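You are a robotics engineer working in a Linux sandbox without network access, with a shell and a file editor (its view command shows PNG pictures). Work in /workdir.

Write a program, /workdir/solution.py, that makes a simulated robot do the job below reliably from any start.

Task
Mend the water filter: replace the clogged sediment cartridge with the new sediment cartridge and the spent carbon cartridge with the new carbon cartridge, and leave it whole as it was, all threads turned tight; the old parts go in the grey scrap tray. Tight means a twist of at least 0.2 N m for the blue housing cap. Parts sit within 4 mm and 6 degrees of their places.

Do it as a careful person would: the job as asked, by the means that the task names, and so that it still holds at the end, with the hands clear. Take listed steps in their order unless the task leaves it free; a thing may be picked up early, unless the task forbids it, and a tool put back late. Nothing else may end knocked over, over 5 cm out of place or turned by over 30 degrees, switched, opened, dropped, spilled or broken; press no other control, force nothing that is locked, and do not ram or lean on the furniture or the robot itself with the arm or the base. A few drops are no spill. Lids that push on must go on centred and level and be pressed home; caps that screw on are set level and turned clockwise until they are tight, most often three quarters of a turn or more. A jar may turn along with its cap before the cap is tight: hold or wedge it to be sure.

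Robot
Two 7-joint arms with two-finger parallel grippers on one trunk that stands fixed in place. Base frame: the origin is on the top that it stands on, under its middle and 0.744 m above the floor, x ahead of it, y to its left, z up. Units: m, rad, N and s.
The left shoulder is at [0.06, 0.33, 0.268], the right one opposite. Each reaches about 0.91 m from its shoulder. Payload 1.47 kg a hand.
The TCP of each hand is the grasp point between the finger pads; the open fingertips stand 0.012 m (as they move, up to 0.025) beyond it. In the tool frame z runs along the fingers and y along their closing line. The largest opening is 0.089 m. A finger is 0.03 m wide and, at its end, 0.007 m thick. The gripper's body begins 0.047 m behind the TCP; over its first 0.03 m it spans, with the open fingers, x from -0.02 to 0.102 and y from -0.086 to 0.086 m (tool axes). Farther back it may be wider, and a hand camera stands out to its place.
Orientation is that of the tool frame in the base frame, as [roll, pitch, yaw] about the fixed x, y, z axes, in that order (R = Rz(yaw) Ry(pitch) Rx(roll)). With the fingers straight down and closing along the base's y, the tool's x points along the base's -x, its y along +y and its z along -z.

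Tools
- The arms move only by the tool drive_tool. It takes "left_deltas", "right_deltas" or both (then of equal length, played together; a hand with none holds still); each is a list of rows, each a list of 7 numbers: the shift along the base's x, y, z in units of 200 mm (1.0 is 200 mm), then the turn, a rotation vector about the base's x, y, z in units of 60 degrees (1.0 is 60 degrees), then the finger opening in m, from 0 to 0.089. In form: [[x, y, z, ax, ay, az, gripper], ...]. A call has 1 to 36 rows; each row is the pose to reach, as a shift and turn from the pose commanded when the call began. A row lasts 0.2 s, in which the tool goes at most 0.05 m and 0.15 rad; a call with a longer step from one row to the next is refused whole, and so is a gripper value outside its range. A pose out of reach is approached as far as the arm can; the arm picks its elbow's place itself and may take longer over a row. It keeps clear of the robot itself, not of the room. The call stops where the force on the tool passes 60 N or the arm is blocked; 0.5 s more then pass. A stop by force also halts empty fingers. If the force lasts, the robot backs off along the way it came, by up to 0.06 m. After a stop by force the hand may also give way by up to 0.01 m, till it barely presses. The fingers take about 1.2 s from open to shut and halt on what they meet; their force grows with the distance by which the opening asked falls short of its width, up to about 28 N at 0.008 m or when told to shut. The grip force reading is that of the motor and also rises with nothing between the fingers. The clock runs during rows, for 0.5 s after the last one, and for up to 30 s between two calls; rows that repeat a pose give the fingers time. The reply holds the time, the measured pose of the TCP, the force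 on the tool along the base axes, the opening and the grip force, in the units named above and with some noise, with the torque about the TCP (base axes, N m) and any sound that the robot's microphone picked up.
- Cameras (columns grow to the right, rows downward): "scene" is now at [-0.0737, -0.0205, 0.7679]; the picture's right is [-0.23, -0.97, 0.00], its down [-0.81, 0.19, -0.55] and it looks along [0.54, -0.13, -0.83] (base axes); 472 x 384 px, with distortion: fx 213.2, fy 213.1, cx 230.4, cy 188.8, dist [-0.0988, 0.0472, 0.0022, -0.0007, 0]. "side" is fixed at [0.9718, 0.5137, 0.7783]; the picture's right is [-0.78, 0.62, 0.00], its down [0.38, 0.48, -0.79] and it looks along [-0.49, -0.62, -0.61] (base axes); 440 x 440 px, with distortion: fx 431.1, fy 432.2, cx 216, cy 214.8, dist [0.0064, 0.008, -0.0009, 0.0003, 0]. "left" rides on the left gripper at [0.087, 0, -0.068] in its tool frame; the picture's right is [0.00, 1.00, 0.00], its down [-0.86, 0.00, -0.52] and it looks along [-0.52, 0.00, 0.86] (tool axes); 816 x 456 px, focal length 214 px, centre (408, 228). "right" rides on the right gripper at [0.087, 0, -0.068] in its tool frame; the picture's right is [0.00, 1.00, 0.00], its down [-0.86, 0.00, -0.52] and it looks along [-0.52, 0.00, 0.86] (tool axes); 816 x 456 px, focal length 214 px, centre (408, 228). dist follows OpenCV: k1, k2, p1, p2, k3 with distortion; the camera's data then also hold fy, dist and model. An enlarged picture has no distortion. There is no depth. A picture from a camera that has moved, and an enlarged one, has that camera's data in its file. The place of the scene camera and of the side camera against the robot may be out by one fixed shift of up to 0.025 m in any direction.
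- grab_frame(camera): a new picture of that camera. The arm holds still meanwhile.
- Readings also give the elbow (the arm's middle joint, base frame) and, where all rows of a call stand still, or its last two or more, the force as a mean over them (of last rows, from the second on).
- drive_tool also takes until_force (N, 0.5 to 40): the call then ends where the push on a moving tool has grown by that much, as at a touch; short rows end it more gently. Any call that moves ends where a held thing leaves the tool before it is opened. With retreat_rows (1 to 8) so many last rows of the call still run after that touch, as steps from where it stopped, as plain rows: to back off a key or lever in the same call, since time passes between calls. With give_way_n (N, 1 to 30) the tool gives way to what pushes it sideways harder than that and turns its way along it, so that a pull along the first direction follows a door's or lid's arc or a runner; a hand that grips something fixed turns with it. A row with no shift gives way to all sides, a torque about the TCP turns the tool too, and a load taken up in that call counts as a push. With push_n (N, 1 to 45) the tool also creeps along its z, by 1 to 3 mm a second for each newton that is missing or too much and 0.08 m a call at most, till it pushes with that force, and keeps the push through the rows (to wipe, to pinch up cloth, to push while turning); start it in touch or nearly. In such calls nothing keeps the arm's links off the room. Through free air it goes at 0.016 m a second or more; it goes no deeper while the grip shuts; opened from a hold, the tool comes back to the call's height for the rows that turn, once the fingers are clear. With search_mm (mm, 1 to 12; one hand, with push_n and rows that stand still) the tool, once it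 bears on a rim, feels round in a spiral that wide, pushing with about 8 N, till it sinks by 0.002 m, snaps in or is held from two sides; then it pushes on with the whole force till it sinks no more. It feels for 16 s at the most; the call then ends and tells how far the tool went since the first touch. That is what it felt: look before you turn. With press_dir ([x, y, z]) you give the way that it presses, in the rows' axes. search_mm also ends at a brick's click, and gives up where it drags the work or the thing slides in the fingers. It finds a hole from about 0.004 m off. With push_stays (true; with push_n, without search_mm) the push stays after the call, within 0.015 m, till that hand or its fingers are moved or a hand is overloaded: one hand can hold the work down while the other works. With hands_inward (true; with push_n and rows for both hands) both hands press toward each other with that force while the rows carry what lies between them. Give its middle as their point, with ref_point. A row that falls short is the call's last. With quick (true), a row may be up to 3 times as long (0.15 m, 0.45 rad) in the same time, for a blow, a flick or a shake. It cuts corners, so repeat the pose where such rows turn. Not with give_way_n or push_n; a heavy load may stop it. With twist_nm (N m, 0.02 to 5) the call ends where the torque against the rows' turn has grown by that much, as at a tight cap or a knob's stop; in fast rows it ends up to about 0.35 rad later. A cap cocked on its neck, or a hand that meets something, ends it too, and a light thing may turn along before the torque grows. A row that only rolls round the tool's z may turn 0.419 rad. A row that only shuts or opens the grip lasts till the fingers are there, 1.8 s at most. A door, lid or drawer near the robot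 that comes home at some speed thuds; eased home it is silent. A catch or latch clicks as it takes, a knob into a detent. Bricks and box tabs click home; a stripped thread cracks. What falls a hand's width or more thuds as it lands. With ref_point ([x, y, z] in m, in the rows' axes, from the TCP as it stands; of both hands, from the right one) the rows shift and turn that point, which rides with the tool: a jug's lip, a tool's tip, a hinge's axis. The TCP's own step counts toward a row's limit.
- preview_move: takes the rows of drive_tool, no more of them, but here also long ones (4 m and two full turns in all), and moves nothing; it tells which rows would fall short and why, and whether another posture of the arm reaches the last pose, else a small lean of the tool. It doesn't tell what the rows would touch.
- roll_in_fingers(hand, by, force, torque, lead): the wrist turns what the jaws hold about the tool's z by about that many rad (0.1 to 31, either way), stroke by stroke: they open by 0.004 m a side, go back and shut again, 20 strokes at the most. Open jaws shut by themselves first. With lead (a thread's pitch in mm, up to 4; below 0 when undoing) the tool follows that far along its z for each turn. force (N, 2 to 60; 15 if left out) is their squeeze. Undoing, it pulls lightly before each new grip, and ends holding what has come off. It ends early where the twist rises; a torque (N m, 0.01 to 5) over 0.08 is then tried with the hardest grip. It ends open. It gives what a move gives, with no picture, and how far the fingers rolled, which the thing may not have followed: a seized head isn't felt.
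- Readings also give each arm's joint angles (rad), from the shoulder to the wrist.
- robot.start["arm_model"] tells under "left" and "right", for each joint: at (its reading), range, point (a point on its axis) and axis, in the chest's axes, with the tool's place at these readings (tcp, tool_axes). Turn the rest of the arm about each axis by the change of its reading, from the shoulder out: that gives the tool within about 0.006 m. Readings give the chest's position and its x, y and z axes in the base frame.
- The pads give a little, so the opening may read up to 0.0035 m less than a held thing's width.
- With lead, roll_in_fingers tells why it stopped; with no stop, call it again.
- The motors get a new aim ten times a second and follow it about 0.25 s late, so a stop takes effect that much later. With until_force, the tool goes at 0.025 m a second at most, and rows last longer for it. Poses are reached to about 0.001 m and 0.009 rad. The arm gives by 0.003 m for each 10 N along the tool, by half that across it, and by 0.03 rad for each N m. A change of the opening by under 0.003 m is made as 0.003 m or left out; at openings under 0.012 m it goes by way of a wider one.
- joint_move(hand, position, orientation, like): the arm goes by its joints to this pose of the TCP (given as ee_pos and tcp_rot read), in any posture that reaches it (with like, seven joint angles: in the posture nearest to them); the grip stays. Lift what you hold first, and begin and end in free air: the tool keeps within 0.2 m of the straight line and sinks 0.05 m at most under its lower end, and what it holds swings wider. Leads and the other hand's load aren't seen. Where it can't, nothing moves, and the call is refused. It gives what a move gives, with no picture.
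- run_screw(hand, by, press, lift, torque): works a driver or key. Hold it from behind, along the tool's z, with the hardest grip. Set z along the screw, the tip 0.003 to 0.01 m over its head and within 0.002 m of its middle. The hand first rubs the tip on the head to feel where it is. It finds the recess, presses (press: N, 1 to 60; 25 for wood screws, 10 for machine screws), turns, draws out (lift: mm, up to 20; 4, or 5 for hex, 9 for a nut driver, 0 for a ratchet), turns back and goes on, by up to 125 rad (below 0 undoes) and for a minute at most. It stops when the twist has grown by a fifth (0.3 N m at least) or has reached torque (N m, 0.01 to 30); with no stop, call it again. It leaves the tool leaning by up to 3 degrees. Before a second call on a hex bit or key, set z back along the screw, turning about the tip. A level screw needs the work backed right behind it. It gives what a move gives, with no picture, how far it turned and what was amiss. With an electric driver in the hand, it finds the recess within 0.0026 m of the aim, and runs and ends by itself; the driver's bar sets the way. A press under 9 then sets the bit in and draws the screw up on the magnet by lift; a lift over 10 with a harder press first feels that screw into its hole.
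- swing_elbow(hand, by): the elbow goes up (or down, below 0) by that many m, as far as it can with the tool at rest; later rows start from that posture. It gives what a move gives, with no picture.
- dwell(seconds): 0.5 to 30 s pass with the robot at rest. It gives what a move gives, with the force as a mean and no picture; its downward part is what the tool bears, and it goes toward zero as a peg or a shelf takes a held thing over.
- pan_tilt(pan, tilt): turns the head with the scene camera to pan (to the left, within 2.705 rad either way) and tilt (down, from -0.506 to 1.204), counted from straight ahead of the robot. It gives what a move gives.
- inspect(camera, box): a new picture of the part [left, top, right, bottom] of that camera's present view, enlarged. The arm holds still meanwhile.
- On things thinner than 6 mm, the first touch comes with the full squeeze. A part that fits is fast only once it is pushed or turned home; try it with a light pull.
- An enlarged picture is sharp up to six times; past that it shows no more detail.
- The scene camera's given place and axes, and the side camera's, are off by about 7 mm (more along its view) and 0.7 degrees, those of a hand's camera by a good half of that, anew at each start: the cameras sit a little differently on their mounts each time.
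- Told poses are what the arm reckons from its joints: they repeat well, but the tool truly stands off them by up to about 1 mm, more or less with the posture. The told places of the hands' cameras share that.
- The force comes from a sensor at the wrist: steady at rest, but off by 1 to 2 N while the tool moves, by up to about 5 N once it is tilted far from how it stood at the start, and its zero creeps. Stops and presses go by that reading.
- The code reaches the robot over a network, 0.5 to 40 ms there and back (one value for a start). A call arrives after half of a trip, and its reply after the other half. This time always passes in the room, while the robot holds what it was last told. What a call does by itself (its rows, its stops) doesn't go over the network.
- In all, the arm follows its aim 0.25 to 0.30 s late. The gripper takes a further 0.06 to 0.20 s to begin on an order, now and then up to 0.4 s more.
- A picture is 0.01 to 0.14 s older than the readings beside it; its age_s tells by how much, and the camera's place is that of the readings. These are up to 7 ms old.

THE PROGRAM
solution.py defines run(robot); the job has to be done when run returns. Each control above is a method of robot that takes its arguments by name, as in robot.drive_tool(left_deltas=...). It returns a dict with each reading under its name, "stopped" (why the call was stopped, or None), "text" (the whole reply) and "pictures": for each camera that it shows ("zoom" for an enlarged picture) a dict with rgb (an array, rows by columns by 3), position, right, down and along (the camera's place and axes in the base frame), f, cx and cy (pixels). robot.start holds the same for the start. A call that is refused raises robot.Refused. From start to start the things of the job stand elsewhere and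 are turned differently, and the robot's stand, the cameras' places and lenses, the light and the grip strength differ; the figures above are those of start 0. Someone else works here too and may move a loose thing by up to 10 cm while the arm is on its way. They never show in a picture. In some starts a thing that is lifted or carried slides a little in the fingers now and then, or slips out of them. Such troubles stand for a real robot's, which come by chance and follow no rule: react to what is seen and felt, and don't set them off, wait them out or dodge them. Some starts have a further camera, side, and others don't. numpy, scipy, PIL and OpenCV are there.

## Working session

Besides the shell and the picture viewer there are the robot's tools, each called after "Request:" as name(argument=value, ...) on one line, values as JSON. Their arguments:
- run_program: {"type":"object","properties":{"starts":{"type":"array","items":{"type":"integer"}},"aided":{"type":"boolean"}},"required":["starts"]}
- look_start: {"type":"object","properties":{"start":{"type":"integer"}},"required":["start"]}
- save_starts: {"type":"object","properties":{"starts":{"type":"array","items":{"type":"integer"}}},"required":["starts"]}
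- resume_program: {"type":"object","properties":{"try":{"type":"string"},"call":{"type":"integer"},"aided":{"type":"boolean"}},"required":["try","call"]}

Start 0 reads:
time_s: 0.0
left_ee_pos: [0.392, -0.005, 0.3884]
left_tcp_rot: [3.138, 0.0, -3.142]
left_ft_force: [0.0, 0.0, 0.0]
left_wrist_torque: [0.0, 0.0, 0.0]
left_width: 0.0888
left_grasp_force: 0.1
left_joint angles: [0.627, 0.002, 0.164, 1.578, -0.003, 1.564, -2.351]
left_elbow: [0.0971, 0.2923, 0.5609]
right_ee_pos: [0.4112, -0.4189, 0.3414]
right_tcp_rot: [-3.142, 0.0, 3.141]
right_ft_force: [0.0, 0.0, 0.0]
right_wrist_torque: [0.0, 0.0, 0.0]
right_width: 0.0888
right_grasp_force: 0.0
right_joint angles: [-0.955, -0.478, 0.545, 2.094, 0.243, 1.468, 2.655]
right_elbow: [0.0271, -0.2371, 0.549]
chest position: [-0.0, 0.0, 0.2681]
chest axes: [[1.0, -0.0004, 0.0], [0.0004, 1.0, 0.0], [0.0, 0.0, 1.0]]
head pan, tilt: [-0.234, 0.988]
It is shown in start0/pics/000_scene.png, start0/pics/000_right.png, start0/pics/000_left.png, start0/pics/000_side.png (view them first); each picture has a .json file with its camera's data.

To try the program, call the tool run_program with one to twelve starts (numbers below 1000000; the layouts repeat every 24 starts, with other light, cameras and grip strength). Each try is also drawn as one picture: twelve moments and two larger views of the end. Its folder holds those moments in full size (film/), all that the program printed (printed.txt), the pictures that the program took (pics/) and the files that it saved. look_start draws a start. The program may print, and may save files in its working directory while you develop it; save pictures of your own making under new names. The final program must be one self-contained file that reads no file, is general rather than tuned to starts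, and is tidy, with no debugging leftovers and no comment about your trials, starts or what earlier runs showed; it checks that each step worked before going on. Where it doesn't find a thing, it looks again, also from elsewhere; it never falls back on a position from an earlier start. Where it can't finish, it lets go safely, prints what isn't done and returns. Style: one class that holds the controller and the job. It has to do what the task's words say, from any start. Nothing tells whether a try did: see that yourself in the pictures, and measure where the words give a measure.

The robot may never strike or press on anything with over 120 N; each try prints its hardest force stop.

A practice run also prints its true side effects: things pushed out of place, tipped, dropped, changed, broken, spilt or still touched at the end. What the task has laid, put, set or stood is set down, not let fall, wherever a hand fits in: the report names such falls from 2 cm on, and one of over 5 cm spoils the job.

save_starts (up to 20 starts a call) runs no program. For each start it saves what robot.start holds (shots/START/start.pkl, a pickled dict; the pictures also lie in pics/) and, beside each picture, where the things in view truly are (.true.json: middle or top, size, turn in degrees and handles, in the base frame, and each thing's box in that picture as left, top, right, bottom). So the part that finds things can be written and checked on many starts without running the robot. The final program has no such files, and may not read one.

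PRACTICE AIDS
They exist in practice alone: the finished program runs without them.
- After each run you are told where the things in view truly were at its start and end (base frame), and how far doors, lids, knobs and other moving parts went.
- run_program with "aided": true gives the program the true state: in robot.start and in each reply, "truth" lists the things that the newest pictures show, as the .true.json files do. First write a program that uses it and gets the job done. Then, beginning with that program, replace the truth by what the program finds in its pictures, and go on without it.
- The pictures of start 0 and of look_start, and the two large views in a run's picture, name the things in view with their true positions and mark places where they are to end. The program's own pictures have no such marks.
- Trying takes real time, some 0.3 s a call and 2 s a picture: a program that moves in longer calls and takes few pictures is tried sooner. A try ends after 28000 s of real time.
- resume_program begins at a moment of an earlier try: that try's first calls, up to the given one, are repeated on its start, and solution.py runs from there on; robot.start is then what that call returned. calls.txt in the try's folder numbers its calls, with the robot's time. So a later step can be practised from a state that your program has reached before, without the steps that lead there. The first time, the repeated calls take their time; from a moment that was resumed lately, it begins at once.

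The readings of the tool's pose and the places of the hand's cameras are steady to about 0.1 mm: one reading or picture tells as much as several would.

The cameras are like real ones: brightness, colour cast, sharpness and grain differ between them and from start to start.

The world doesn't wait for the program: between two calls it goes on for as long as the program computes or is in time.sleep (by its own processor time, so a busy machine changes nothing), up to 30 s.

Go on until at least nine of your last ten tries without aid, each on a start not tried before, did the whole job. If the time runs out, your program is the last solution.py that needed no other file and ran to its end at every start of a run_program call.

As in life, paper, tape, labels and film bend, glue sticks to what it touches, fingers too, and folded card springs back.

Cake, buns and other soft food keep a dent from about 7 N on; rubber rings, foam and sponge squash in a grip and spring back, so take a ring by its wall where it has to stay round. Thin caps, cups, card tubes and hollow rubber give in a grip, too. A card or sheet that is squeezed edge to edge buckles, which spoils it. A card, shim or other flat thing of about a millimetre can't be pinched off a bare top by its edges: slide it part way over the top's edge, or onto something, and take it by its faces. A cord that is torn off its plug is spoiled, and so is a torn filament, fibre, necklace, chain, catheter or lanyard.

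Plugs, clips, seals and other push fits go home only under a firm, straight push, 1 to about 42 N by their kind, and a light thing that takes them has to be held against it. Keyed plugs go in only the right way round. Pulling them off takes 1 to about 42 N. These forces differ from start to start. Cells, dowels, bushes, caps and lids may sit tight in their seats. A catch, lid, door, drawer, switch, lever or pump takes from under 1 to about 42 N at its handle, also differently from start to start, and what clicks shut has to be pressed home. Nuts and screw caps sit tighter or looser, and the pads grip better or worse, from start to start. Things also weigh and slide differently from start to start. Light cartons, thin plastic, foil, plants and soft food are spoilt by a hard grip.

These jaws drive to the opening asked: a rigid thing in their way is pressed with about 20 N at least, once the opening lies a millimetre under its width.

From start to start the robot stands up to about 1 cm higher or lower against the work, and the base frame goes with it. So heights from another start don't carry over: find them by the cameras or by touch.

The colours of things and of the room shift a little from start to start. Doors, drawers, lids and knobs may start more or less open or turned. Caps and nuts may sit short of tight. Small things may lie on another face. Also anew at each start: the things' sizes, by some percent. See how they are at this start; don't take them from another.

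```bash
cd /workdir; ls -laR . | head -50; cat start0/pics/*.json; nproc; python3 -c "import cv2, scipy, numpy; print(cv2.__version__, scipy.__version__, numpy.__version__)"
```

```text
.:
total 16
drwxr-xr-x  4 agent agent 4096 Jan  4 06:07 .
drwxr-xr-x 22 root  root  4096 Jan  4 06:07 ..
drwxr-xr-x  2 agent agent 4096 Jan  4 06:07 pics
drwxr-xr-x  3 agent agent 4096 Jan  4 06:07 start0

./pics:
total 8
drwxr-xr-x 2 agent agent 4096 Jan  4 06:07 .
drwxr-xr-x 4 agent agent 4096 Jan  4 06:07 ..

./start0:
total 12
drwxr-xr-x 3 agent agent 4096 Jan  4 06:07 .
drwxr-xr-x 4 agent agent 4096 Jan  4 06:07 ..
drwxr-xr-x 2 agent agent 4096 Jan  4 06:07 pics

./start0/pics:
total 1756
drwxr-xr-x 2 agent agent   4096 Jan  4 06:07 .
drwxr-xr-x 3 agent agent   4096 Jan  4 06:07 ..
-rw-r--r-- 1 agent agent    196 Jan  1  1970 000_left.json
-rw-r--r-- 1 agent agent 600371 Jan  1  1970 000_left.png
-rw-r--r-- 1 agent agent    193 Jan  1  1970 000_right.json
-rw-r--r-- 1 agent agent 594177 Jan  1  1970 000_right.png
-rw-r--r-- 1 agent agent    280 Jan  1  1970 000_scene.json
-rw-r--r-- 1 agent agent 269899 Jan  1  1970 000_scene.png
-rw-r--r-- 1 agent agent    275 Jan  1  1970 000_side.json
-rw-r--r-- 1 agent agent 302884 Jan  1  1970 000_side.png
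{"position": [0.3057, -0.0061, 0.4558], "right": [0.0009, 1.0, 0.0021], "down": [0.8556, -0.0018, 0.5175], "along": [0.5176, 0.0013, -0.8556], "f": 214.4, "cx": 408.0, "cy": 228.0, "age_s": 0.031}{"position": [0.3249, -0.4194, 0.4102], "right": [0.0017, 1.0, -0.001], "down": [0.856, -0.0009, 0.517], "along": [0.517, -0.0017, -0.856], "f": 214.4, "cx": 408.0, "cy": 228.0, "age_s": 0.017}{"position": [-0.0737, -0.0205, 0.7679], "right": [-0.2317, -0.9728, 0.0], "down": [-0.8121, 0.1934, -0.5505], "along": [0.5355, -0.1276, -0.8348], "f": 213.2, "cx": 230.4, "cy": 188.8, "fy": 213.1, "dist": [-0.0988, 0.0472, 0.0022, -0.0007, 0], "model": "radial", "age_s": 0.017}{"position": [0.9718, 0.5137, 0.7783], "right": [-0.7821, 0.6232, 0.0], "down": [0.3818, 0.4792, -0.7903], "along": [-0.4925, -0.6181, -0.6127], "f": 431.1, "cx": 216.0, "cy": 214.8, "fy": 432.2, "dist": [0.0064, 0.008, -0.0009, 0.0003, 0], "model": "radial", "age_s": 0.118}2
4.12.0 1.16.1 2.3.5
```

View /workdir/start0/pics/000_scene.png

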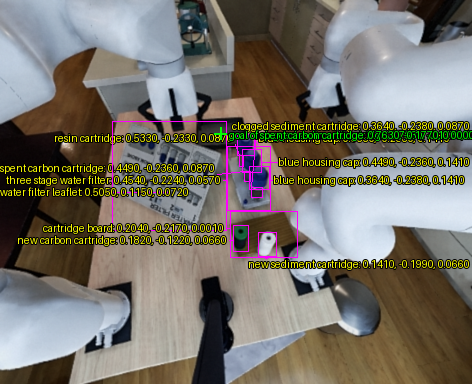

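View /workdir/start0/pics/000_right.png

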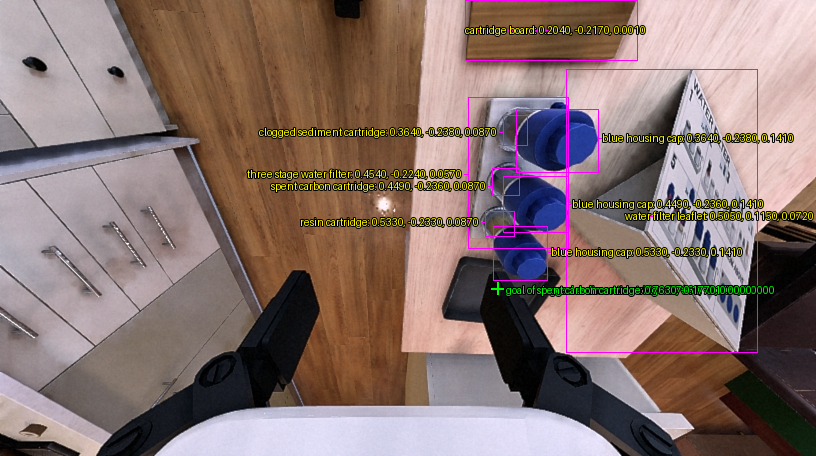

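View /workdir/start0/pics/000_left.png

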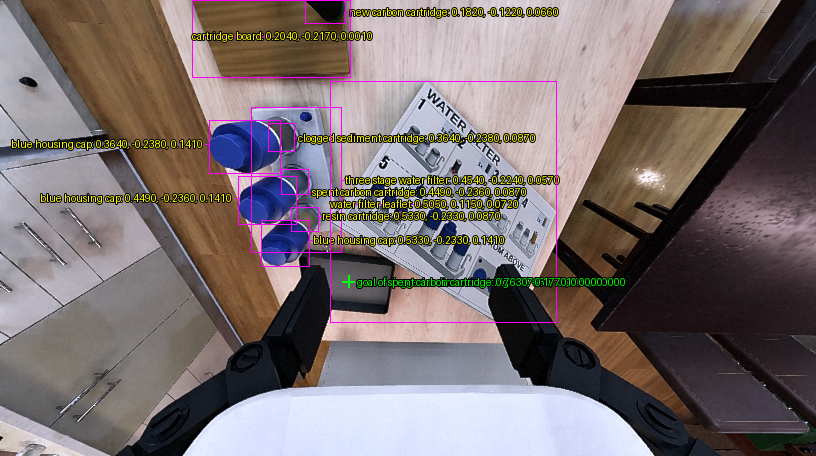

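View /workdir/start0/pics/000_side.png

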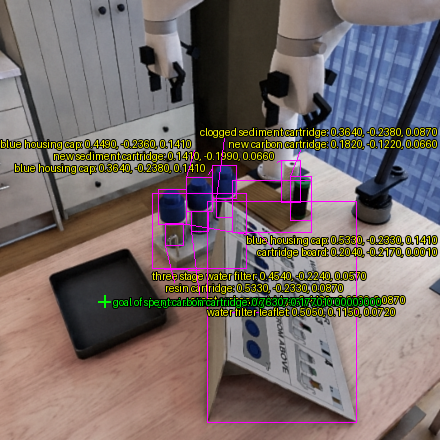

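Request:
save_starts(starts=[0,1,2,3,4,5,6,7,8,9,10,11])

```text
shots/0: start.pkl, pics/000_scene.true.json, pics/000_right.true.json, pics/000_left.true.json, pics/000_side.true.json
shots/1: start.pkl, pics/000_scene.true.json, pics/000_right.true.json, pics/000_left.true.json, pics/000_side.true.json
shots/2: start.pkl, pics/000_scene.true.json, pics/000_right.true.json, pics/000_left.true.json, pics/000_side.true.json
shots/3: start.pkl, pics/000_scene.true.json, pics/000_right.true.json, pics/000_left.true.json, pics/000_side.true.json
shots/4: start.pkl, pics/000_scene.true.json, pics/000_right.true.json, pics/000_left.true.json, pics/000_side.true.json
shots/5: start.pkl, pics/000_scene.true.json, pics/000_right.true.json, pics/000_left.true.json, pics/000_side.true.json
shots/6: start.pkl, pics/000_scene.true.json, pics/000_right.true.json, pics/000_left.true.json, pics/000_side.true.json
shots/7: start.pkl, pics/000_scene.true.json, pics/000_right.true.json, pics/000_left.true.json, pics/000_side.true.json
shots/8: start.pkl, pics/000_scene.true.json, pics/000_right.true.json, pics/000_left.true.json, pics/000_side.true.json
shots/9: start.pkl, pics/000_scene.true.json, pics/000_right.true.json, pics/000_left.true.json, pics/000_side.true.json
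shots/10: start.pkl, pics/000_scene.true.json, pics/000_right.true.json, pics/000_left.true.json, pics/000_side.true.json
shots/11: start.pkl, pics/000_scene.true.json, pics/000_right.true.json, pics/000_left.true.json, pics/000_side.true.json
```

```bash
cd /workdir; ls -R shots/0; for c in scene right left side; do echo $c; python3 -m json.tool --compact shots/0/pics/000_$c.true.json; done; python3 -c "
import pickle
s=pickle.load(open('shots/0/start.pkl','rb'))
for k,v in s.items():
    if k=='pictures':
        for c,p in v.items(): print(c,{a:(b if a!='rgb' else b.shape) for a,b in p.items()})
    else: print(k,v)
"
```

```text
shots/0:
pics
start.pkl

shots/0/pics:
000_left.json
000_left.png
000_left.true.json
000_right.json
000_right.png
000_right.true.json
000_scene.json
000_scene.png
000_scene.true.json
000_side.json
000_side.png
000_side.true.json
scene
{"time_s":0.0,"things":[{"name":"three stage water filter","centre":[0.454,-0.224,0.057],"size":[0.271,0.115,0.122],"yaw":2.0,"tilt":0,"foot_top_z":[-0.004,0.118],"box":[227,146,270,210]},{"name":"new sediment cartridge","centre":[0.141,-0.199,0.066],"size":[0.044,0.044,0.12],"yaw":45.0,"tilt":0,"foot_top_z":[0.006,0.126],"box":[258,232,276,256]},{"name":"new carbon cartridge","centre":[0.182,-0.122,0.066],"size":[0.044,0.044,0.12],"yaw":56.0,"tilt":0,"foot_top_z":[0.006,0.126],"box":[233,225,248,251]},{"name":"resin cartridge","centre":[0.533,-0.233,0.087],"size":[0.044,0.044,0.12],"yaw":2.0,"tilt":0,"foot_top_z":[0.027,0.147],"box":[239,155,243,166]},{"name":"blue housing cap","centre":[0.364,-0.238,0.141],"size":[0.065,0.065,0.068],"yaw":2.0,"tilt":0,"foot_top_z":[0.107,0.175],"box":[249,166,269,189]},{"name":"blue housing cap","centre":[0.449,-0.236,0.141],"size":[0.065,0.065,0.068],"yaw":2.0,"tilt":0,"foot_top_z":[0.107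,0.175],"box":[242,149,261,172]},{"name":"blue housing cap","centre":[0.533,-0.233,0.141],"size":[0.065,0.065,0.068],"yaw":2.0,"tilt":0,"foot_top_z":[0.107,0.175],"box":[237,134,254,155]},{"name":"clogged sediment cartridge","centre":[0.364,-0.238,0.087],"size":[0.044,0.044,0.12],"yaw":2.0,"tilt":0,"foot_top_z":[0.027,0.147],"box":[251,187,262,197]},{"name":"spent carbon cartridge","centre":[0.449,-0.236,0.087],"size":[0.044,0.044,0.12],"yaw":2.0,"tilt":0,"foot_top_z":[0.027,0.147],"box":[244,171,250,181]},{"name":"filter scrap","top":[0.763,-0.177,0.0],"size":[0.196,0.243],"yaw":-9.0},{"name":"water filter leaflet","centre":[0.505,0.115,0.072],"size":[0.42,0.193,0.265],"yaw":51.0,"tilt":99,"foot_top_z":[-0.043,0.187],"box":[112,121,226,230]},{"name":"cartridge board","centre":[0.204,-0.217,0.001],"size":[0.13,0.224,0.01],"yaw":1.0,"tilt":0,"foot_top_z":[-0.004,0.006],"box":[230,211,297,257]}]}
right
{"time_s":0.0,"things":[{"name":"three stage water filter","centre":[0.454,-0.224,0.057],"size":[0.271,0.115,0.122],"yaw":2.0,"tilt":0,"foot_top_z":[-0.004,0.118],"box":[468,97,568,248]},{"name":"new sediment cartridge","centre":[0.141,-0.199,0.066],"size":[0.044,0.044,0.12],"yaw":45.0,"tilt":0,"foot_top_z":[0.006,0.126]},{"name":"new carbon cartridge","centre":[0.182,-0.122,0.066],"size":[0.044,0.044,0.12],"yaw":56.0,"tilt":0,"foot_top_z":[0.006,0.126]},{"name":"resin cartridge","centre":[0.533,-0.233,0.087],"size":[0.044,0.044,0.12],"yaw":2.0,"tilt":0,"foot_top_z":[0.027,0.147],"box":[485,211,514,236]},{"name":"blue housing cap","centre":[0.364,-0.238,0.141],"size":[0.065,0.065,0.068],"yaw":2.0,"tilt":0,"foot_top_z":[0.107,0.175],"box":[516,109,598,172]},{"name":"blue housing cap","centre":[0.449,-0.236,0.141],"size":[0.065,0.065,0.068],"yaw":2.0,"tilt":0,"foot_top_z":[0.107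,0.175],"box":[503,176,568,232]},{"name":"blue housing cap","centre":[0.533,-0.233,0.141],"size":[0.065,0.065,0.068],"yaw":2.0,"tilt":0,"foot_top_z":[0.107,0.175],"box":[493,226,547,280]},{"name":"clogged sediment cartridge","centre":[0.364,-0.238,0.087],"size":[0.044,0.044,0.12],"yaw":2.0,"tilt":0,"foot_top_z":[0.027,0.147],"box":[503,115,527,145]},{"name":"spent carbon cartridge","centre":[0.449,-0.236,0.087],"size":[0.044,0.044,0.12],"yaw":2.0,"tilt":0,"foot_top_z":[0.027,0.147],"box":[492,168,519,195]},{"name":"filter scrap","top":[0.763,-0.177,0.0],"size":[0.196,0.243],"yaw":-9.0},{"name":"water filter leaflet","centre":[0.505,0.115,0.072],"size":[0.42,0.193,0.265],"yaw":51.0,"tilt":99,"foot_top_z":[-0.043,0.187],"box":[566,69,757,352]},{"name":"cartridge board","centre":[0.204,-0.217,0.001],"size":[0.13,0.224,0.01],"yaw":1.0,"tilt":0,"foot_top_z":[-0.004,0.006],"box":[465,0,637,60]}]}
left
{"time_s":0.0,"things":[{"name":"three stage water filter","centre":[0.454,-0.224,0.057],"size":[0.271,0.115,0.122],"yaw":2.0,"tilt":0,"foot_top_z":[-0.004,0.118],"box":[251,107,341,252]},{"name":"new sediment cartridge","centre":[0.141,-0.199,0.066],"size":[0.044,0.044,0.12],"yaw":45.0,"tilt":0,"foot_top_z":[0.006,0.126]},{"name":"new carbon cartridge","centre":[0.182,-0.122,0.066],"size":[0.044,0.044,0.12],"yaw":56.0,"tilt":0,"foot_top_z":[0.006,0.126],"box":[305,0,345,23]},{"name":"resin cartridge","centre":[0.533,-0.233,0.087],"size":[0.044,0.044,0.12],"yaw":2.0,"tilt":0,"foot_top_z":[0.027,0.147],"box":[291,207,318,231]},{"name":"blue housing cap","centre":[0.364,-0.238,0.141],"size":[0.065,0.065,0.068],"yaw":2.0,"tilt":0,"foot_top_z":[0.107,0.175],"box":[209,120,280,173]},{"name":"blue housing cap","centre":[0.449,-0.236,0.141],"size":[0.065,0.065,0.068],"yaw":2.0,"tilt":0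,"foot_top_z":[0.107,0.175],"box":[238,176,296,224]},{"name":"blue housing cap","centre":[0.533,-0.233,0.141],"size":[0.065,0.065,0.068],"yaw":2.0,"tilt":0,"foot_top_z":[0.107,0.175],"box":[261,220,309,266]},{"name":"clogged sediment cartridge","centre":[0.364,-0.238,0.087],"size":[0.044,0.044,0.12],"yaw":2.0,"tilt":0,"foot_top_z":[0.027,0.147],"box":[268,123,294,151]},{"name":"spent carbon cartridge","centre":[0.449,-0.236,0.087],"size":[0.044,0.044,0.12],"yaw":2.0,"tilt":0,"foot_top_z":[0.027,0.147],"box":[281,169,308,194]},{"name":"filter scrap","top":[0.763,-0.177,0.0],"size":[0.196,0.243],"yaw":-9.0},{"name":"water filter leaflet","centre":[0.505,0.115,0.072],"size":[0.42,0.193,0.265],"yaw":51.0,"tilt":99,"foot_top_z":[-0.043,0.187],"box":[330,81,556,322]},{"name":"cartridge board","centre":[0.204,-0.217,0.001],"size":[0.13,0.224,0.01],"yaw":1.0,"tilt":0,"foot_top_z":[-0.004,0.006],"box":[192,0,350,77]}]}
side
{"time_s":0.0,"things":[{"name":"three stage water filter","centre":[0.454,-0.224,0.057],"size":[0.271,0.115,0.122],"yaw":2.0,"tilt":0,"foot_top_z":[-0.004,0.118],"box":[152,193,246,268]},{"name":"new sediment cartridge","centre":[0.141,-0.199,0.066],"size":[0.044,0.044,0.12],"yaw":45.0,"tilt":0,"foot_top_z":[0.006,0.126],"box":[281,160,300,202]},{"name":"new carbon cartridge","centre":[0.182,-0.122,0.066],"size":[0.044,0.044,0.12],"yaw":56.0,"tilt":0,"foot_top_z":[0.006,0.126],"box":[290,176,311,220]},{"name":"resin cartridge","centre":[0.533,-0.233,0.087],"size":[0.044,0.044,0.12],"yaw":2.0,"tilt":0,"foot_top_z":[0.027,0.147],"box":[165,223,183,245]},{"name":"blue housing cap","centre":[0.364,-0.238,0.141],"size":[0.065,0.065,0.068],"yaw":2.0,"tilt":0,"foot_top_z":[0.107,0.175],"box":[212,165,236,198]},{"name":"blue housing cap","centre":[0.449,-0.236,0.141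],"size":[0.065,0.065,0.068],"yaw":2.0,"tilt":0,"foot_top_z":[0.107,0.175],"box":[186,177,212,211]},{"name":"blue housing cap","centre":[0.533,-0.233,0.141],"size":[0.065,0.065,0.068],"yaw":2.0,"tilt":0,"foot_top_z":[0.107,0.175],"box":[158,189,186,224]},{"name":"clogged sediment cartridge","centre":[0.364,-0.238,0.087],"size":[0.044,0.044,0.12],"yaw":2.0,"tilt":0,"foot_top_z":[0.027,0.147],"box":[216,198,232,217]},{"name":"spent carbon cartridge","centre":[0.449,-0.236,0.087],"size":[0.044,0.044,0.12],"yaw":2.0,"tilt":0,"foot_top_z":[0.027,0.147],"box":[191,211,208,231]},{"name":"filter scrap","top":[0.763,-0.177,0.0],"size":[0.196,0.243],"yaw":-9.0},{"name":"water filter leaflet","centre":[0.505,0.115,0.072],"size":[0.42,0.193,0.265],"yaw":51.0,"tilt":99,"foot_top_z":[-0.043,0.187],"box":[207,201,356,422]},{"name":"cartridge board","centre":[0.204,-0.217,0.001],"size":[0.13,0.224,0.01],"yaw":1.0,"tilt":0,"foot_top_z":[-0.004,0.006],"box":[232,180,311,232]}]}
stopped None
text time_s: 0.0
left_ee_pos: [0.392, -0.005, 0.3884]
left_tcp_rot: [3.138, 0.0, -3.142]
left_ft_force: [0.0, 0.0, 0.0]
left_wrist_torque: [0.0, 0.0, 0.0]
left_width: 0.0888
left_grasp_force: 0.1
left_joint angles: [0.627, 0.002, 0.164, 1.578, -0.003, 1.564, -2.351]
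left_elbow: [0.0971, 0.2923, 0.5609]
right_ee_pos: [0.4112, -0.4189, 0.3414]
right_tcp_rot: [-3.142, 0.0, 3.141]
right_ft_force: [0.0, 0.0, 0.0]
right_wrist_torque: [0.0, 0.0, 0.0]
right_width: 0.0888
right_grasp_force: 0.0
right_joint angles: [-0.955, -0.478, 0.545, 2.094, 0.243, 1.468, 2.655]
right_elbow: [0.0271, -0.2371, 0.549]
chest position: [-0.0, 0.0, 0.2681]
chest axes: [[1.0, -0.0004, 0.0], [0.0004, 1.0, 0.0], [0.0, 0.0, 1.0]]
head pan, tilt: [-0.234, 0.988]
time_s 0.0
left_ee_pos [0.392, -0.005, 0.3884]
left_tcp_rot [3.138, 0.0, -3.142]
left_ft_force [0.0, 0.0, 0.0]
left_wrist_torque [0.0, 0.0, 0.0]
left_width 0.0888
left_grasp_force 0.1
left_joint angles [0.627, 0.002, 0.164, 1.578, -0.003, 1.564, -2.351]
left_elbow [0.0971, 0.2923, 0.5609]
right_ee_pos [0.4112, -0.4189, 0.3414]
right_tcp_rot [-3.142, 0.0, 3.141]
right_ft_force [0.0, 0.0, 0.0]
right_wrist_torque [0.0, 0.0, 0.0]
right_width 0.0888
right_grasp_force 0.0
right_joint angles [-0.955, -0.478, 0.545, 2.094, 0.243, 1.468, 2.655]
right_elbow [0.0271, -0.2371, 0.549]
chest position [-0.0, 0.0, 0.2681]
chest axes [[1.0, -0.0004, 0.0], [0.0004, 1.0, 0.0], [0.0, 0.0, 1.0]]
head pan, tilt [-0.234, 0.988]
scene {'position': array([-0.0737, -0.0205,  0.7679]), 'right': array([-0.2317, -0.9728,  0.    ]), 'down': array([-0.8121,  0.1934, -0.5505]), 'along': array([ 0.5355, -0.1276, -0.8348]), 'f': 213.2, 'cx': 230.4, 'cy': 188.8, 'fy': 213.1, 'dist': array([-0.0988,  0.0472,  0.0022, -0.0007,  0.    ]), 'model': 'radial', 'age_s': 0.017, 'rgb': (384, 472, 3)}
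right {'position': array([ 0.3249, -0.4194,  0.4102]), 'right': array([ 0.0017,  1.    , -0.001 ]), 'down': array([ 0.856 , -0.0009,  0.517 ]), 'along': array([ 0.517 , -0.0017, -0.856 ]), 'f': 214.4, 'cx': 408.0, 'cy': 228.0, 'age_s': 0.017, 'rgb': (456, 816, 3)}
left {'position': array([ 0.3057, -0.0061,  0.4558]), 'right': array([9.0e-04, 1.0e+00, 2.1e-03]), 'down': array([ 0.8556, -0.0018,  0.5175]), 'along': array([ 0.5176,  0.0013, -0.8556]), 'f': 214.4, 'cx': 408.0, 'cy': 228.0, 'age_s': 0.031, 'rgb': (456, 816, 3)}
side {'position': array([0.9718, 0.5137, 0.7783]), 'right': array([-0.7821,  0.6232,  0.    ]), 'down': array([ 0.3818,  0.4792, -0.7903]), 'along': array([-0.4925, -0.6181, -0.6127]), 'f': 431.1, 'cx': 216.0, 'cy': 214.8, 'fy': 432.2, 'dist': array([ 0.0064,  0.008 , -0.0009,  0.0003,  0.    ]), 'model': 'radial', 'age_s': 0.118, 'rgb': (440, 440, 3)}
arm_model {'left': {'at': [0.62727, 0.00122, 0.16389, 1.57813, -0.00297, 1.56382, -2.35043], 'range': [[-3.05433, 3.05433], [-2.02458, 2.05949], [-3.05433, 3.05433], [-0.05236, 3.15905], [-3.05433, 3.05433], [-1.65806, 3.10669], [-3.05433, 3.05433]], 'point': [[0.06, 0.33, 0.0], [0.06, 0.33, 0.0], [0.0603, 0.3298, 0.293], [0.0972, 0.2924, 0.293], [0.3385, 0.0484, 0.3675], [0.3385, 0.0484, 0.3675], [0.392, -0.0054, 0.2704]], 'axis': [[0.0, 0.0, -1.0], [0.587, 0.8096, 0.0], [-0.0011, 0.0008, -1.0], [0.7112, 0.703, -0.0002], [-0.703, 0.7112, 0.0086], [0.7112, 0.703, 0.0027], [-0.0007, -0.0031, 1.0]], 'slides': [False, False, False, False, False, False, False], 'tcp': [0.3921, -0.0049, 0.1206], 'tool_axes': [[-1.0, 0.0, -0.0007], [0.0, 1.0, 0.0031], [0.0007, 0.0031, -1.0]]}, 'right': {'at': [-0.95522, -0.47787, 0.54507, 2.09422, 0.24225, 1.46747, 2.65517], 'range': [[-3.05433, 3.05433], [-2.02458, 2.05949],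 [-3.05433, 3.05433], [-0.05236, 3.15905], [-3.05433, 3.05433], [-1.65806, 3.10669], [-3.05433, 3.05433]], 'point': [[0.06, -0.33, 0.0], [0.06, -0.33, 0.0], [-0.0178, -0.22, 0.2602], [0.0274, -0.2368, 0.2809], [0.3441, -0.3833, 0.3203], [0.3441, -0.3833, 0.3203], [0.4113, -0.4189, 0.2233]], 'axis': [[0.0, 0.0, 1.0], [0.8164, 0.5775, 0.0], [-0.2656, 0.3754, 0.888], [0.4321, 0.8697, -0.2385], [0.8792, -0.4652, -0.1033], [0.4677, 0.8839, 0.0002], [-0.0001, 0.0002, -1.0]], 'slides': [False, False, False, False, False, False, False], 'tcp': [0.4113, -0.4188, 0.0735], 'tool_axes': [[-1.0, 0.0002, 0.0001], [0.0002, 1.0, 0.0002], [-0.0001, 0.0002, -1.0]]}}
```

Request:
save_starts(starts=[12,13,14,15,16,17,18,19,20,21,22,23])

```text
shots/12: start.pkl, pics/000_scene.true.json, pics/000_right.true.json, pics/000_left.true.json, pics/000_side.true.json
shots/13: start.pkl, pics/000_scene.true.json, pics/000_right.true.json, pics/000_left.true.json, pics/000_side.true.json
shots/14: start.pkl, pics/000_scene.true.json, pics/000_right.true.json, pics/000_left.true.json, pics/000_side.true.json
start 15: the simulator could not run this start; take another
shots/16: start.pkl, pics/000_scene.true.json, pics/000_right.true.json, pics/000_left.true.json, pics/000_side.true.json
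shots/17: start.pkl, pics/000_scene.true.json, pics/000_right.true.json, pics/000_left.true.json, pics/000_side.true.json
shots/18: start.pkl, pics/000_scene.true.json, pics/000_right.true.json, pics/000_left.true.json, pics/000_side.true.json
shots/19: start.pkl, pics/000_scene.true.json, pics/000_right.true.json, pics/000_left.true.json, pics/000_side.true.json
shots/20: start.pkl, pics/000_scene.true.json, pics/000_right.true.json, pics/000_left.true.json, pics/000_side.true.json
shots/21: start.pkl, pics/000_scene.true.json, pics/000_right.true.json, pics/000_left.true.json, pics/000_side.true.json
shots/22: start.pkl, pics/000_scene.true.json, pics/000_right.true.json, pics/000_left.true.json, pics/000_side.true.json
shots/23: start.pkl, pics/000_scene.true.json, pics/000_right.true.json, pics/000_left.true.json, pics/000_side.true.json
```

```bash
cd /workdir; cat > tab.py <<'E'
import json,glob,pickle,os
for s in range(24):
    d=f'shots/{s}'
    if not os.path.exists(d+'/start.pkl'): continue
    T={}
    st=pickle.load(open(d+'/start.pkl','rb'))
    t=json.load(open(d+'/pics/000_scene.true.json'))['things']
    print('==',s,list(st['pictures']),st['left_ee_pos'],st['right_ee_pos'],st['head pan, tilt'])
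    for x in t:
        print('   ',x['name'][:28].ljust(28),x.get('centre',x.get('top')),x['size'],x['yaw'],x.get('tilt'),x.get('foot_top_z'))
E
python3 tab.py | head -170
```

```text
== 0 ['scene', 'right', 'left', 'side'] [0.392, -0.005, 0.3884] [0.4112, -0.4189, 0.3414] [-0.234, 0.988]
    three stage water filter     [0.454, -0.224, 0.057] [0.271, 0.115, 0.122] 2.0 0 [-0.004, 0.118]
    new sediment cartridge       [0.141, -0.199, 0.066] [0.044, 0.044, 0.12] 45.0 0 [0.006, 0.126]
    new carbon cartridge         [0.182, -0.122, 0.066] [0.044, 0.044, 0.12] 56.0 0 [0.006, 0.126]
    resin cartridge              [0.533, -0.233, 0.087] [0.044, 0.044, 0.12] 2.0 0 [0.027, 0.147]
    blue housing cap             [0.364, -0.238, 0.141] [0.065, 0.065, 0.068] 2.0 0 [0.107, 0.175]
    blue housing cap             [0.449, -0.236, 0.141] [0.065, 0.065, 0.068] 2.0 0 [0.107, 0.175]
    blue housing cap             [0.533, -0.233, 0.141] [0.065, 0.065, 0.068] 2.0 0 [0.107, 0.175]
    clogged sediment cartridge   [0.364, -0.238, 0.087] [0.044, 0.044, 0.12] 2.0 0 [0.027, 0.147]
    spent carbon cartridge       [0.449, -0.236, 0.087] [0.044, 0.044, 0.12] 2.0 0 [0.027, 0.147]
    filter scrap                 [0.763, -0.177, 0.0] [0.196, 0.243] -9.0 None None
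    water filter leaflet         [0.505, 0.115, 0.072] [0.42, 0.193, 0.265] 51.0 99 [-0.043, 0.187]
    cartridge board              [0.204, -0.217, 0.001] [0.13, 0.224, 0.01] 1.0 0 [-0.004, 0.006]
== 1 ['scene', 'right', 'left', 'side'] [0.3675, 0.135, 0.3639] [0.3668, -0.1376, 0.4146] [-0.031, 0.871]
    three stage water filter     [0.557, 0.001, 0.057] [0.298, 0.127, 0.134] 104.0 0 [-0.01, 0.124]
    new sediment cartridge       [0.454, -0.44, 0.014] [0.049, 0.049, 0.132] -7.0 90 [-0.015, 0.043]
    new carbon cartridge         [0.564, -0.341, 0.067] [0.049, 0.049, 0.132] 157.0 0 [0.001, 0.133]
    resin cartridge              [0.548, 0.088, 0.09] [0.049, 0.049, 0.132] 104.0 0 [0.024, 0.156]
    blue housing cap             [0.593, -0.092, 0.151] [0.072, 0.072, 0.075] -123.0 0 [0.113, 0.188]
    blue housing cap             [0.57, -0.002, 0.152] [0.072, 0.072, 0.075] -19.0 0 [0.114, 0.189]
    blue housing cap             [0.548, 0.088, 0.149] [0.072, 0.072, 0.075] 104.0 0 [0.112, 0.186]
    clogged sediment cartridge   [0.593, -0.092, 0.09] [0.049, 0.049, 0.132] 104.0 0 [0.024, 0.156]
    spent carbon cartridge       [0.57, -0.002, 0.09] [0.049, 0.049, 0.132] 104.0 0 [0.024, 0.156]
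    filter scrap                 [0.535, 0.349, -0.006] [0.2, 0.257] 67.0 None None
    water filter leaflet         [0.182, 0.001, 0.123] [0.42, 0.193, 0.265] 90.0 0 [-0.01, 0.256]
== 2 ['scene', 'right', 'left', 'side'] [0.3483, 0.1791, 0.3867] [0.4612, -0.22, 0.3156] [-0.035, 0.859]
    three stage water filter     [0.616, 0.029, 0.057] [0.277, 0.118, 0.125] 85.0 0 [-0.005, 0.12]
    new sediment cartridge       [0.591, -0.412, 0.017] [0.045, 0.045, 0.123] 1.0 90 [-0.014, 0.048]
    new carbon cartridge         [0.592, -0.155, 0.034] [0.045, 0.045, 0.123] 173.0 72 [-0.015, 0.083]
    resin cartridge              [0.634, 0.108, 0.088] [0.045, 0.045, 0.123] 85.0 0 [0.026, 0.149]
    blue housing cap             [0.62, -0.065, 0.143] [0.067, 0.067, 0.07] 85.0 0 [0.108, 0.178]
    blue housing cap             [0.627, 0.022, 0.144] [0.067, 0.067, 0.07] 166.0 0 [0.109, 0.179]
    blue housing cap             [0.634, 0.108, 0.143] [0.067, 0.067, 0.07] 85.0 0 [0.108, 0.178]
    clogged sediment cartridge   [0.62, -0.065, 0.088] [0.045, 0.045, 0.123] 85.0 0 [0.026, 0.149]
    spent carbon cartridge       [0.627, 0.022, 0.088] [0.045, 0.045, 0.123] 85.0 0 [0.026, 0.149]
    filter scrap                 [0.545, 0.332, -0.001] [0.197, 0.257] 104.0 None None
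    cartridge board              [0.581, -0.278, 0.0] [0.132, 0.224, 0.01] 93.0 0 [-0.005, 0.005]
    water filter leaflet         [0.181, 0.042, 0.128] [0.42, 0.193, 0.265] 87.0 0 [-0.005, 0.26]
== 3 ['scene', 'right', 'left', 'side'] [0.3679, 0.1335, 0.419] [0.316, -0.6383, 0.3651] [-0.04, 0.878]
    three stage water filter     [0.584, -0.052, 0.061] [0.292, 0.124, 0.131] 80.0 0 [-0.005, 0.127]
    new sediment cartridge       [0.575, -0.228, 0.063] [0.048, 0.048, 0.129] 85.0 21 [-0.006, 0.133]
    new carbon cartridge         [0.645, -0.399, 0.07] [0.048, 0.048, 0.129] 145.0 0 [0.005, 0.135]
    resin cartridge              [0.611, 0.03, 0.093] [0.048, 0.048, 0.129] 80.0 0 [0.028, 0.158]
    blue housing cap             [0.579, -0.15, 0.151] [0.07, 0.07, 0.073] 80.0 0 [0.114, 0.188]
    blue housing cap             [0.595, -0.06, 0.153] [0.07, 0.07, 0.073] -85.0 0 [0.116, 0.19]
    blue housing cap             [0.611, 0.03, 0.151] [0.07, 0.07, 0.073] 80.0 0 [0.114, 0.188]
    clogged sediment cartridge   [0.579, -0.15, 0.093] [0.048, 0.048, 0.129] 80.0 0 [0.028, 0.158]
    spent carbon cartridge       [0.595, -0.06, 0.093] [0.048, 0.048, 0.129] 80.0 0 [0.028, 0.158]
    filter scrap                 [0.508, 0.239, -0.001] [0.186, 0.259] 100.0 None None
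    water filter leaflet         [0.195, -0.023, 0.128] [0.42, 0.193, 0.265] 88.0 0 [-0.005, 0.261]
== 4 ['scene', 'right', 'left', 'side'] [0.3645, 0.1436, 0.3592] [0.3644, -0.1442, 0.4049] [0.04, 0.848]
    three stage water filter     [0.612, -0.023, 0.064] [0.296, 0.126, 0.133] 86.0 0 [-0.003, 0.13]
    new sediment cartridge       [0.599, -0.385, 0.072] [0.048, 0.048, 0.131] 118.0 0 [0.007, 0.138]
    new carbon cartridge         [0.683, -0.351, 0.072] [0.048, 0.048, 0.131] 171.0 0 [0.007, 0.138]
    resin cartridge              [0.631, 0.062, 0.096] [0.048, 0.048, 0.131] 86.0 0 [0.031, 0.162]
    blue housing cap             [0.617, -0.122, 0.157] [0.071, 0.071, 0.074] -118.0 0 [0.12, 0.194]
    blue housing cap             [0.624, -0.03, 0.157] [0.071, 0.071, 0.074] -113.0 0 [0.12, 0.194]
    blue housing cap             [0.631, 0.062, 0.155] [0.071, 0.071, 0.074] 86.0 0 [0.118, 0.192]
    clogged sediment cartridge   [0.617, -0.122, 0.096] [0.048, 0.048, 0.131] 86.0 0 [0.031, 0.162]
    spent carbon cartridge       [0.624, -0.03, 0.096] [0.048, 0.048, 0.131] 86.0 0 [0.031, 0.162]
    filter scrap                 [0.527, 0.278, 0.001] [0.191, 0.238] 113.0 None None
    water filter leaflet         [0.196, -0.08, 0.13] [0.42, 0.193, 0.265] 95.0 0 [-0.003, 0.262]
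    grey scrap tray              [0.527, 0.278, 0.016] [0.197, 0.244, 0.038] 113.0 0 [-0.003, 0.035]
== 5 ['scene', 'right', 'left', 'side'] [0.3826, 0.0824, 0.3326] [0.3949, -0.2424, 0.3442] [-0.145, 0.871]
    three stage water filter     [0.578, -0.077, 0.06] [0.269, 0.114, 0.121] 70.0 0 [0.0, 0.121]
    new sediment cartridge       [0.601, -0.551, 0.021] [0.044, 0.044, 0.119] -5.0 90 [-0.004, 0.047]
    new carbon cartridge         [0.573, -0.271, 0.059] [0.044, 0.044, 0.119] 108.0 0 [0.0, 0.119]
    resin cartridge              [0.615, -0.007, 0.09] [0.044, 0.044, 0.119] 70.0 0 [0.03, 0.149]
    blue housing cap             [0.559, -0.165, 0.145] [0.065, 0.065, 0.068] -160.0 0 [0.111, 0.178]
    blue housing cap             [0.587, -0.086, 0.144] [0.065, 0.065, 0.068] 167.0 0 [0.11, 0.178]
    blue housing cap             [0.615, -0.007, 0.143] [0.065, 0.065, 0.068] 70.0 0 [0.109, 0.177]
    clogged sediment cartridge   [0.559, -0.165, 0.09] [0.044, 0.044, 0.119] 70.0 0 [0.03, 0.149]
    spent carbon cartridge       [0.587, -0.086, 0.09] [0.044, 0.044, 0.119] 70.0 0 [0.03, 0.149]
    filter scrap                 [0.593, 0.194, 0.004] [0.189, 0.257] 79.0 None None
    water filter leaflet         [0.217, -0.052, 0.133] [0.42, 0.193, 0.265] 82.0 0 [0.0, 0.265]
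    cartridge board              [0.518, -0.401, 0.005] [0.151, 0.218, 0.01] 86.0 0 [0.0, 0.01]
    grey scrap tray              [0.593, 0.194, 0.018] [0.195, 0.263, 0.035] 79.0 0 [0.0, 0.035]
== 6 ['scene', 'right', 'left', 'side'] [0.3575, 0.16, 0.3428] [0.4262, -0.243, 0.3763] [-0.155, 0.909]
    three stage water filter     [0.582, -0.011, 0.059] [0.265, 0.113, 0.119] 55.0 0 [-0.001, 0.118]
    new sediment cartridge       [0.34, -0.453, 0.021] [0.043, 0.043, 0.117] 166.0 90 [-0.005, 0.046]
    new carbon cartridge         [0.607, -0.257, 0.058] [0.043, 0.043, 0.117] 113.0 0 [-0.001, 0.116]
    resin cartridge              [0.636, 0.045, 0.088] [0.043, 0.043, 0.117] 55.0 0 [0.029, 0.146]
    blue housing cap             [0.541, -0.09, 0.141] [0.064, 0.064, 0.067] 161.0 0 [0.108, 0.175]
    blue housing cap             [0.588, -0.022, 0.141] [0.064, 0.064, 0.067] 84.0 0 [0.107, 0.174]
    blue housing cap             [0.636, 0.045, 0.14] [0.064, 0.064, 0.067] 55.0 0 [0.107, 0.174]
    clogged sediment cartridge   [0.541, -0.09, 0.088] [0.043, 0.043, 0.117] 55.0 0 [0.029, 0.146]
    spent carbon cartridge       [0.588, -0.022, 0.088] [0.043, 0.043, 0.117] 55.0 0 [0.029, 0.146]
    filter scrap                 [0.522, 0.275, 0.003] [0.205, 0.252] 91.0 None None
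    water filter leaflet         [0.186, 0.006, 0.132] [0.42, 0.193, 0.265] 85.0 0 [-0.001, 0.264]
    cartridge board              [0.5, -0.327, 0.004] [0.141, 0.23, 0.01] 77.0 0 [-0.001, 0.009]
    grey scrap tray              [0.522, 0.275, 0.018] [0.211, 0.258, 0.037] 91.0 0 [-0.001, 0.036]
== 7 ['scene', 'right', 'left', 'side'] [0.3765, 0.1067, 0.3234] [0.3652, -0.1412, 0.4007] [-0.103, 0.869]
    three stage water filter     [0.598, 0.004, 0.058] [0.272, 0.116, 0.122] 100.0 0 [-0.003, 0.119]
    new sediment cartridge       [0.397, -0.463, 0.018] [0.044, 0.044, 0.12] 176.0 90 [-0.008, 0.045]
    new carbon cartridge         [0.51, -0.494, 0.018] [0.044, 0.044, 0.12] 175.0 90 [-0.008, 0.045]
    resin cartridge              [0.595, 0.084, 0.088] [0.044, 0.044, 0.12] 100.0 0 [0.028, 0.148]
    blue housing cap             [0.624, -0.083, 0.142] [0.065, 0.065, 0.068] 100.0 0 [0.107, 0.176]
    blue housing cap             [0.61, 0.0, 0.143] [0.065, 0.065, 0.068] -135.0 0 [0.109, 0.177]
    blue housing cap             [0.595, 0.084, 0.142] [0.065, 0.065, 0.068] 100.0 0 [0.107, 0.176]
    clogged sediment cartridge   [0.624, -0.083, 0.088] [0.044, 0.044, 0.12] 100.0 0 [0.028, 0.148]
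    spent carbon cartridge       [0.61, 0.0, 0.088] [0.044, 0.044, 0.12] 100.0 0 [0.028, 0.148]
    filter scrap                 [0.579, 0.29, 0.001] [0.193, 0.255] 91.0 None None
    water filter leaflet         [0.175, 0.048, 0.129] [0.42, 0.193, 0.265] 80.0 0 [-0.003, 0.262]
    grey scrap tray              [0.579, 0.29, 0.015] [0.199, 0.261, 0.037] 91.0 0 [-0.003, 0.034]
== 8 ['scene', 'right', 'left', 'side'] [0.3851, 0.0712, 0.3541] [0.3923, -0.2455, 0.3114] [-0.045, 0.897]
    three stage water filter     [0.538, -0.072, 0.058] [0.273, 0.116, 0.123] 100.0 0 [-0.003, 0.12]
    new sediment cartridge       [0.452, -0.386, 0.067] [0.044, 0.044, 0.121] -49.0 0 [0.007, 0.127]
    new carbon cartridge         [0.571, -0.394, 0.067] [0.044, 0.044, 0.121] -15.0 0 [0.007, 0.127]
    resin cartridge              [0.536, 0.008, 0.088] [0.044, 0.044, 0.121] 100.0 0 [0.028, 0.149]
    blue housing cap             [0.566, -0.159, 0.144] [0.066, 0.066, 0.069] -140.0 0 [0.109, 0.178]
    blue housing cap             [0.551, -0.076, 0.144] [0.066, 0.066, 0.069] -130.0 0 [0.109, 0.178]
    blue housing cap             [0.536, 0.008, 0.142] [0.066, 0.066, 0.069] 100.0 0 [0.108, 0.177]
    clogged sediment cartridge   [0.566, -0.159, 0.088] [0.044, 0.044, 0.121] 100.0 0 [0.028, 0.149]
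    spent carbon cartridge       [0.551, -0.076, 0.088] [0.044, 0.044, 0.121] 100.0 0 [0.028, 0.149]
    filter scrap                 [0.508, 0.22, 0.001] [0.208, 0.271] 77.0 None None
    cartridge board              [0.512, -0.336, 0.002] [0.14, 0.215, 0.01] 93.0 0 [-0.003, 0.007]
    water filter leaflet         [0.16, 0.009, 0.129] [0.42, 0.193, 0.265] 83.0 0 [-0.003, 0.262]
    grey scrap tray              [0.508, 0.22, 0.014] [0.214, 0.278, 0.034] 77.0 0 [-0.003, 0.031]
== 9 ['scene', 'right', 'left', 'side'] [0.4187, 0.199, 0.4009] [0.3756, -0.1132, 0.3269] [0.037, 0.846]
    three stage water filter     [0.606, 0.032, 0.052] [0.27, 0.115, 0.121] 52.0 0 [-0.009, 0.112]
    new sediment cartridge       [0.586, -0.282, 0.06] [0.044, 0.044, 0.119] 53.0 0 [0.0, 0.12]
    new carbon cartridge         [0.495, -0.323, 0.051] [0.044, 0.044, 0.119] 1.0 0 [-0.009, 0.11]
    resin cartridge              [0.663, 0.086, 0.081] [0.044, 0.044, 0.119] 52.0 0 [0.021, 0.141]
    blue housing cap             [0.56, -0.046, 0.135] [0.065, 0.065, 0.068] 52.0 0 [0.101, 0.169]
    blue housing cap             [0.612, 0.02, 0.135] [0.065, 0.065, 0.068] 110.0 0 [0.101, 0.169]
    blue housing cap             [0.663, 0.086, 0.135] [0.065, 0.065, 0.068] 52.0 0 [0.101, 0.169]
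    clogged sediment cartridge   [0.56, -0.046, 0.081] [0.044, 0.044, 0.119] 52.0 0 [0.021, 0.141]
    spent carbon cartridge       [0.612, 0.02, 0.081] [0.044, 0.044, 0.119] 52.0 0 [0.021, 0.141]
    filter scrap                 [0.576, 0.342, -0.005] [0.209, 0.275] 90.0 None None
    water filter leaflet         [0.226, 0.092, 0.124] [0.42, 0.193, 0.265] 83.0 0 [-0.009, 0.256]
    cartridge board              [0.511, -0.233, -0.004] [0.136, 0.23, 0.009] 74.0 0 [-0.009, 0.0]
== 10 ['scene', 'right', 'left', 'side'] [0.3677, 0.1354, 0.355] [0.3246, -0.6306, 0.3871] [-0.086, 0.881]
    three stage water filter     [0.612, -0.057, 0.063] [0.281, 0.12, 0.127] 112.0 0 [-0.001, 0.126]
    new sediment cartridge       [0.433, -0.393, 0.062] [0.046, 0.046, 0.125] -124.0 0 [-0.001, 0.124]
    new carbon cartridge         [0.653, -0.23, 0.047] [0.046, 0.046, 0.125] -143.0 61 [-0.01, 0.105]
    resin cartridge              [0.593, 0.023, 0.093] [0.046, 0.046, 0.125] 112.0 0 [0.031, 0.156]
    blue housing cap             [0.659, -0.139, 0.151] [0.068, 0.068, 0.071] -130.0 0 [0.115, 0.186]
    blue housing cap             [0.626, -0.058, 0.15] [0.068, 0.068, 0.071] 168.0 0 [0.115, 0.185]
    blue housing cap             [0.593, 0.023, 0.149] [0.068, 0.068, 0.071] 112.0 0 [0.114, 0.185]
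    clogged sediment cartridge   [0.659, -0.14, 0.093] [0.046, 0.046, 0.125] 112.0 0 [0.031, 0.156]
    spent carbon cartridge       [0.626, -0.058, 0.093] [0.046, 0.046, 0.125] 112.0 0 [0.031, 0.156]
    filter scrap                 [0.496, 0.222, 0.003] [0.21, 0.257] 90.0 None None
    water filter leaflet         [0.21, -0.068, 0.132] [0.42, 0.193, 0.265] 92.0 0 [-0.001, 0.265]
    grey scrap tray              [0.496, 0.222, 0.017] [0.216, 0.264, 0.036] 90.0 0 [-0.001, 0.035]
== 11 ['scene', 'right', 'left', 'side'] [0.4206, 0.1939, 0.3741] [0.3609, -0.152, 0.3917] [0.035, 0.874]
    three stage water filter     [0.6, 0.049, 0.061] [0.29, 0.123, 0.13] 97.0 0 [-0.004, 0.126]
    new sediment cartridge       [0.552, -0.219, 0.07] [0.047, 0.047, 0.128] 22.0 0 [0.006, 0.135]
    new carbon cartridge         [0.501, -0.093, 0.06] [0.047, 0.047, 0.128] -90.0 0 [-0.004, 0.124]
    resin cartridge              [0.603, 0.134, 0.093] [0.047, 0.047, 0.128] 97.0 0 [0.029, 0.157]
    blue housing cap             [0.623, -0.046, 0.152] [0.07, 0.07, 0.073] -108.0 0 [0.116, 0.189]
    blue housing cap             [0.613, 0.044, 0.151] [0.07, 0.07, 0.073] 97.0 0 [0.114, 0.187]
    blue housing cap             [0.603, 0.134, 0.151] [0.07, 0.07, 0.073] 97.0 0 [0.114, 0.187]
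    clogged sediment cartridge   [0.623, -0.046, 0.093] [0.047, 0.047, 0.128] 97.0 0 [0.029, 0.157]
    spent carbon cartridge       [0.613, 0.044, 0.093] [0.047, 0.047, 0.128] 97.0 0 [0.029, 0.157]
    filter scrap                 [0.51, 0.321, 0.0] [0.19, 0.24] 107.0 None None
    water filter leaflet         [0.179, -0.004, 0.129] [0.42, 0.193, 0.265] 101.0 0 [-0.004, 0.261]
    grey scrap tray              [0.51, 0.321, 0.014] [0.196, 0.245, 0.036] 107.0 0 [-0.004, 0.032]
== 12 ['scene', 'right', 'left', 'side'] [0.3745, 0.1149, 0.3207] [0.3726, -0.1208, 0.3926] [-0.108, 0.878]
    three stage water filter     [0.628, 0.024, 0.058] [0.269, 0.115, 0.121] 77.0 0 [-0.003, 0.118]
    new sediment cartridge       [0.427, 0.055, 0.057] [0.044, 0.044, 0.119] 99.0 0 [-0.003, 0.116]
    new carbon cartridge         [0.478, -0.451, 0.019] [0.044, 0.044, 0.119] -5.0 90 [-0.007, 0.045]
    resin cartridge              [0.656, 0.098, 0.087] [0.044, 0.044, 0.119] 77.0 0 [0.027, 0.147]
    blue housing cap             [0.62, -0.066, 0.141] [0.065, 0.065, 0.068] 77.0 0 [0.107, 0.175]
    blue housing cap             [0.638, 0.016, 0.141] [0.065, 0.065, 0.068] 77.0 0 [0.107, 0.175]
    blue housing cap             [0.656, 0.098, 0.141] [0.065, 0.065, 0.068] 77.0 0 [0.107, 0.175]
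    clogged sediment cartridge   [0.62, -0.066, 0.087] [0.044, 0.044, 0.119] 77.0 0 [0.027, 0.147]
    spent carbon cartridge       [0.638, 0.016, 0.087] [0.044, 0.044, 0.119] 77.0 0 [0.027, 0.147]
    filter scrap                 [0.576, 0.298, 0.001] [0.188, 0.238] 90.0 None None
    water filter leaflet         [0.178, 0.049, 0.13] [0.42, 0.193, 0.265] 84.0 0 [-0.003, 0.262]
    grey scrap tray              [0.576, 0.298, 0.013] [0.194, 0.244, 0.033] 90.0 0 [-0.003, 0.03]
```

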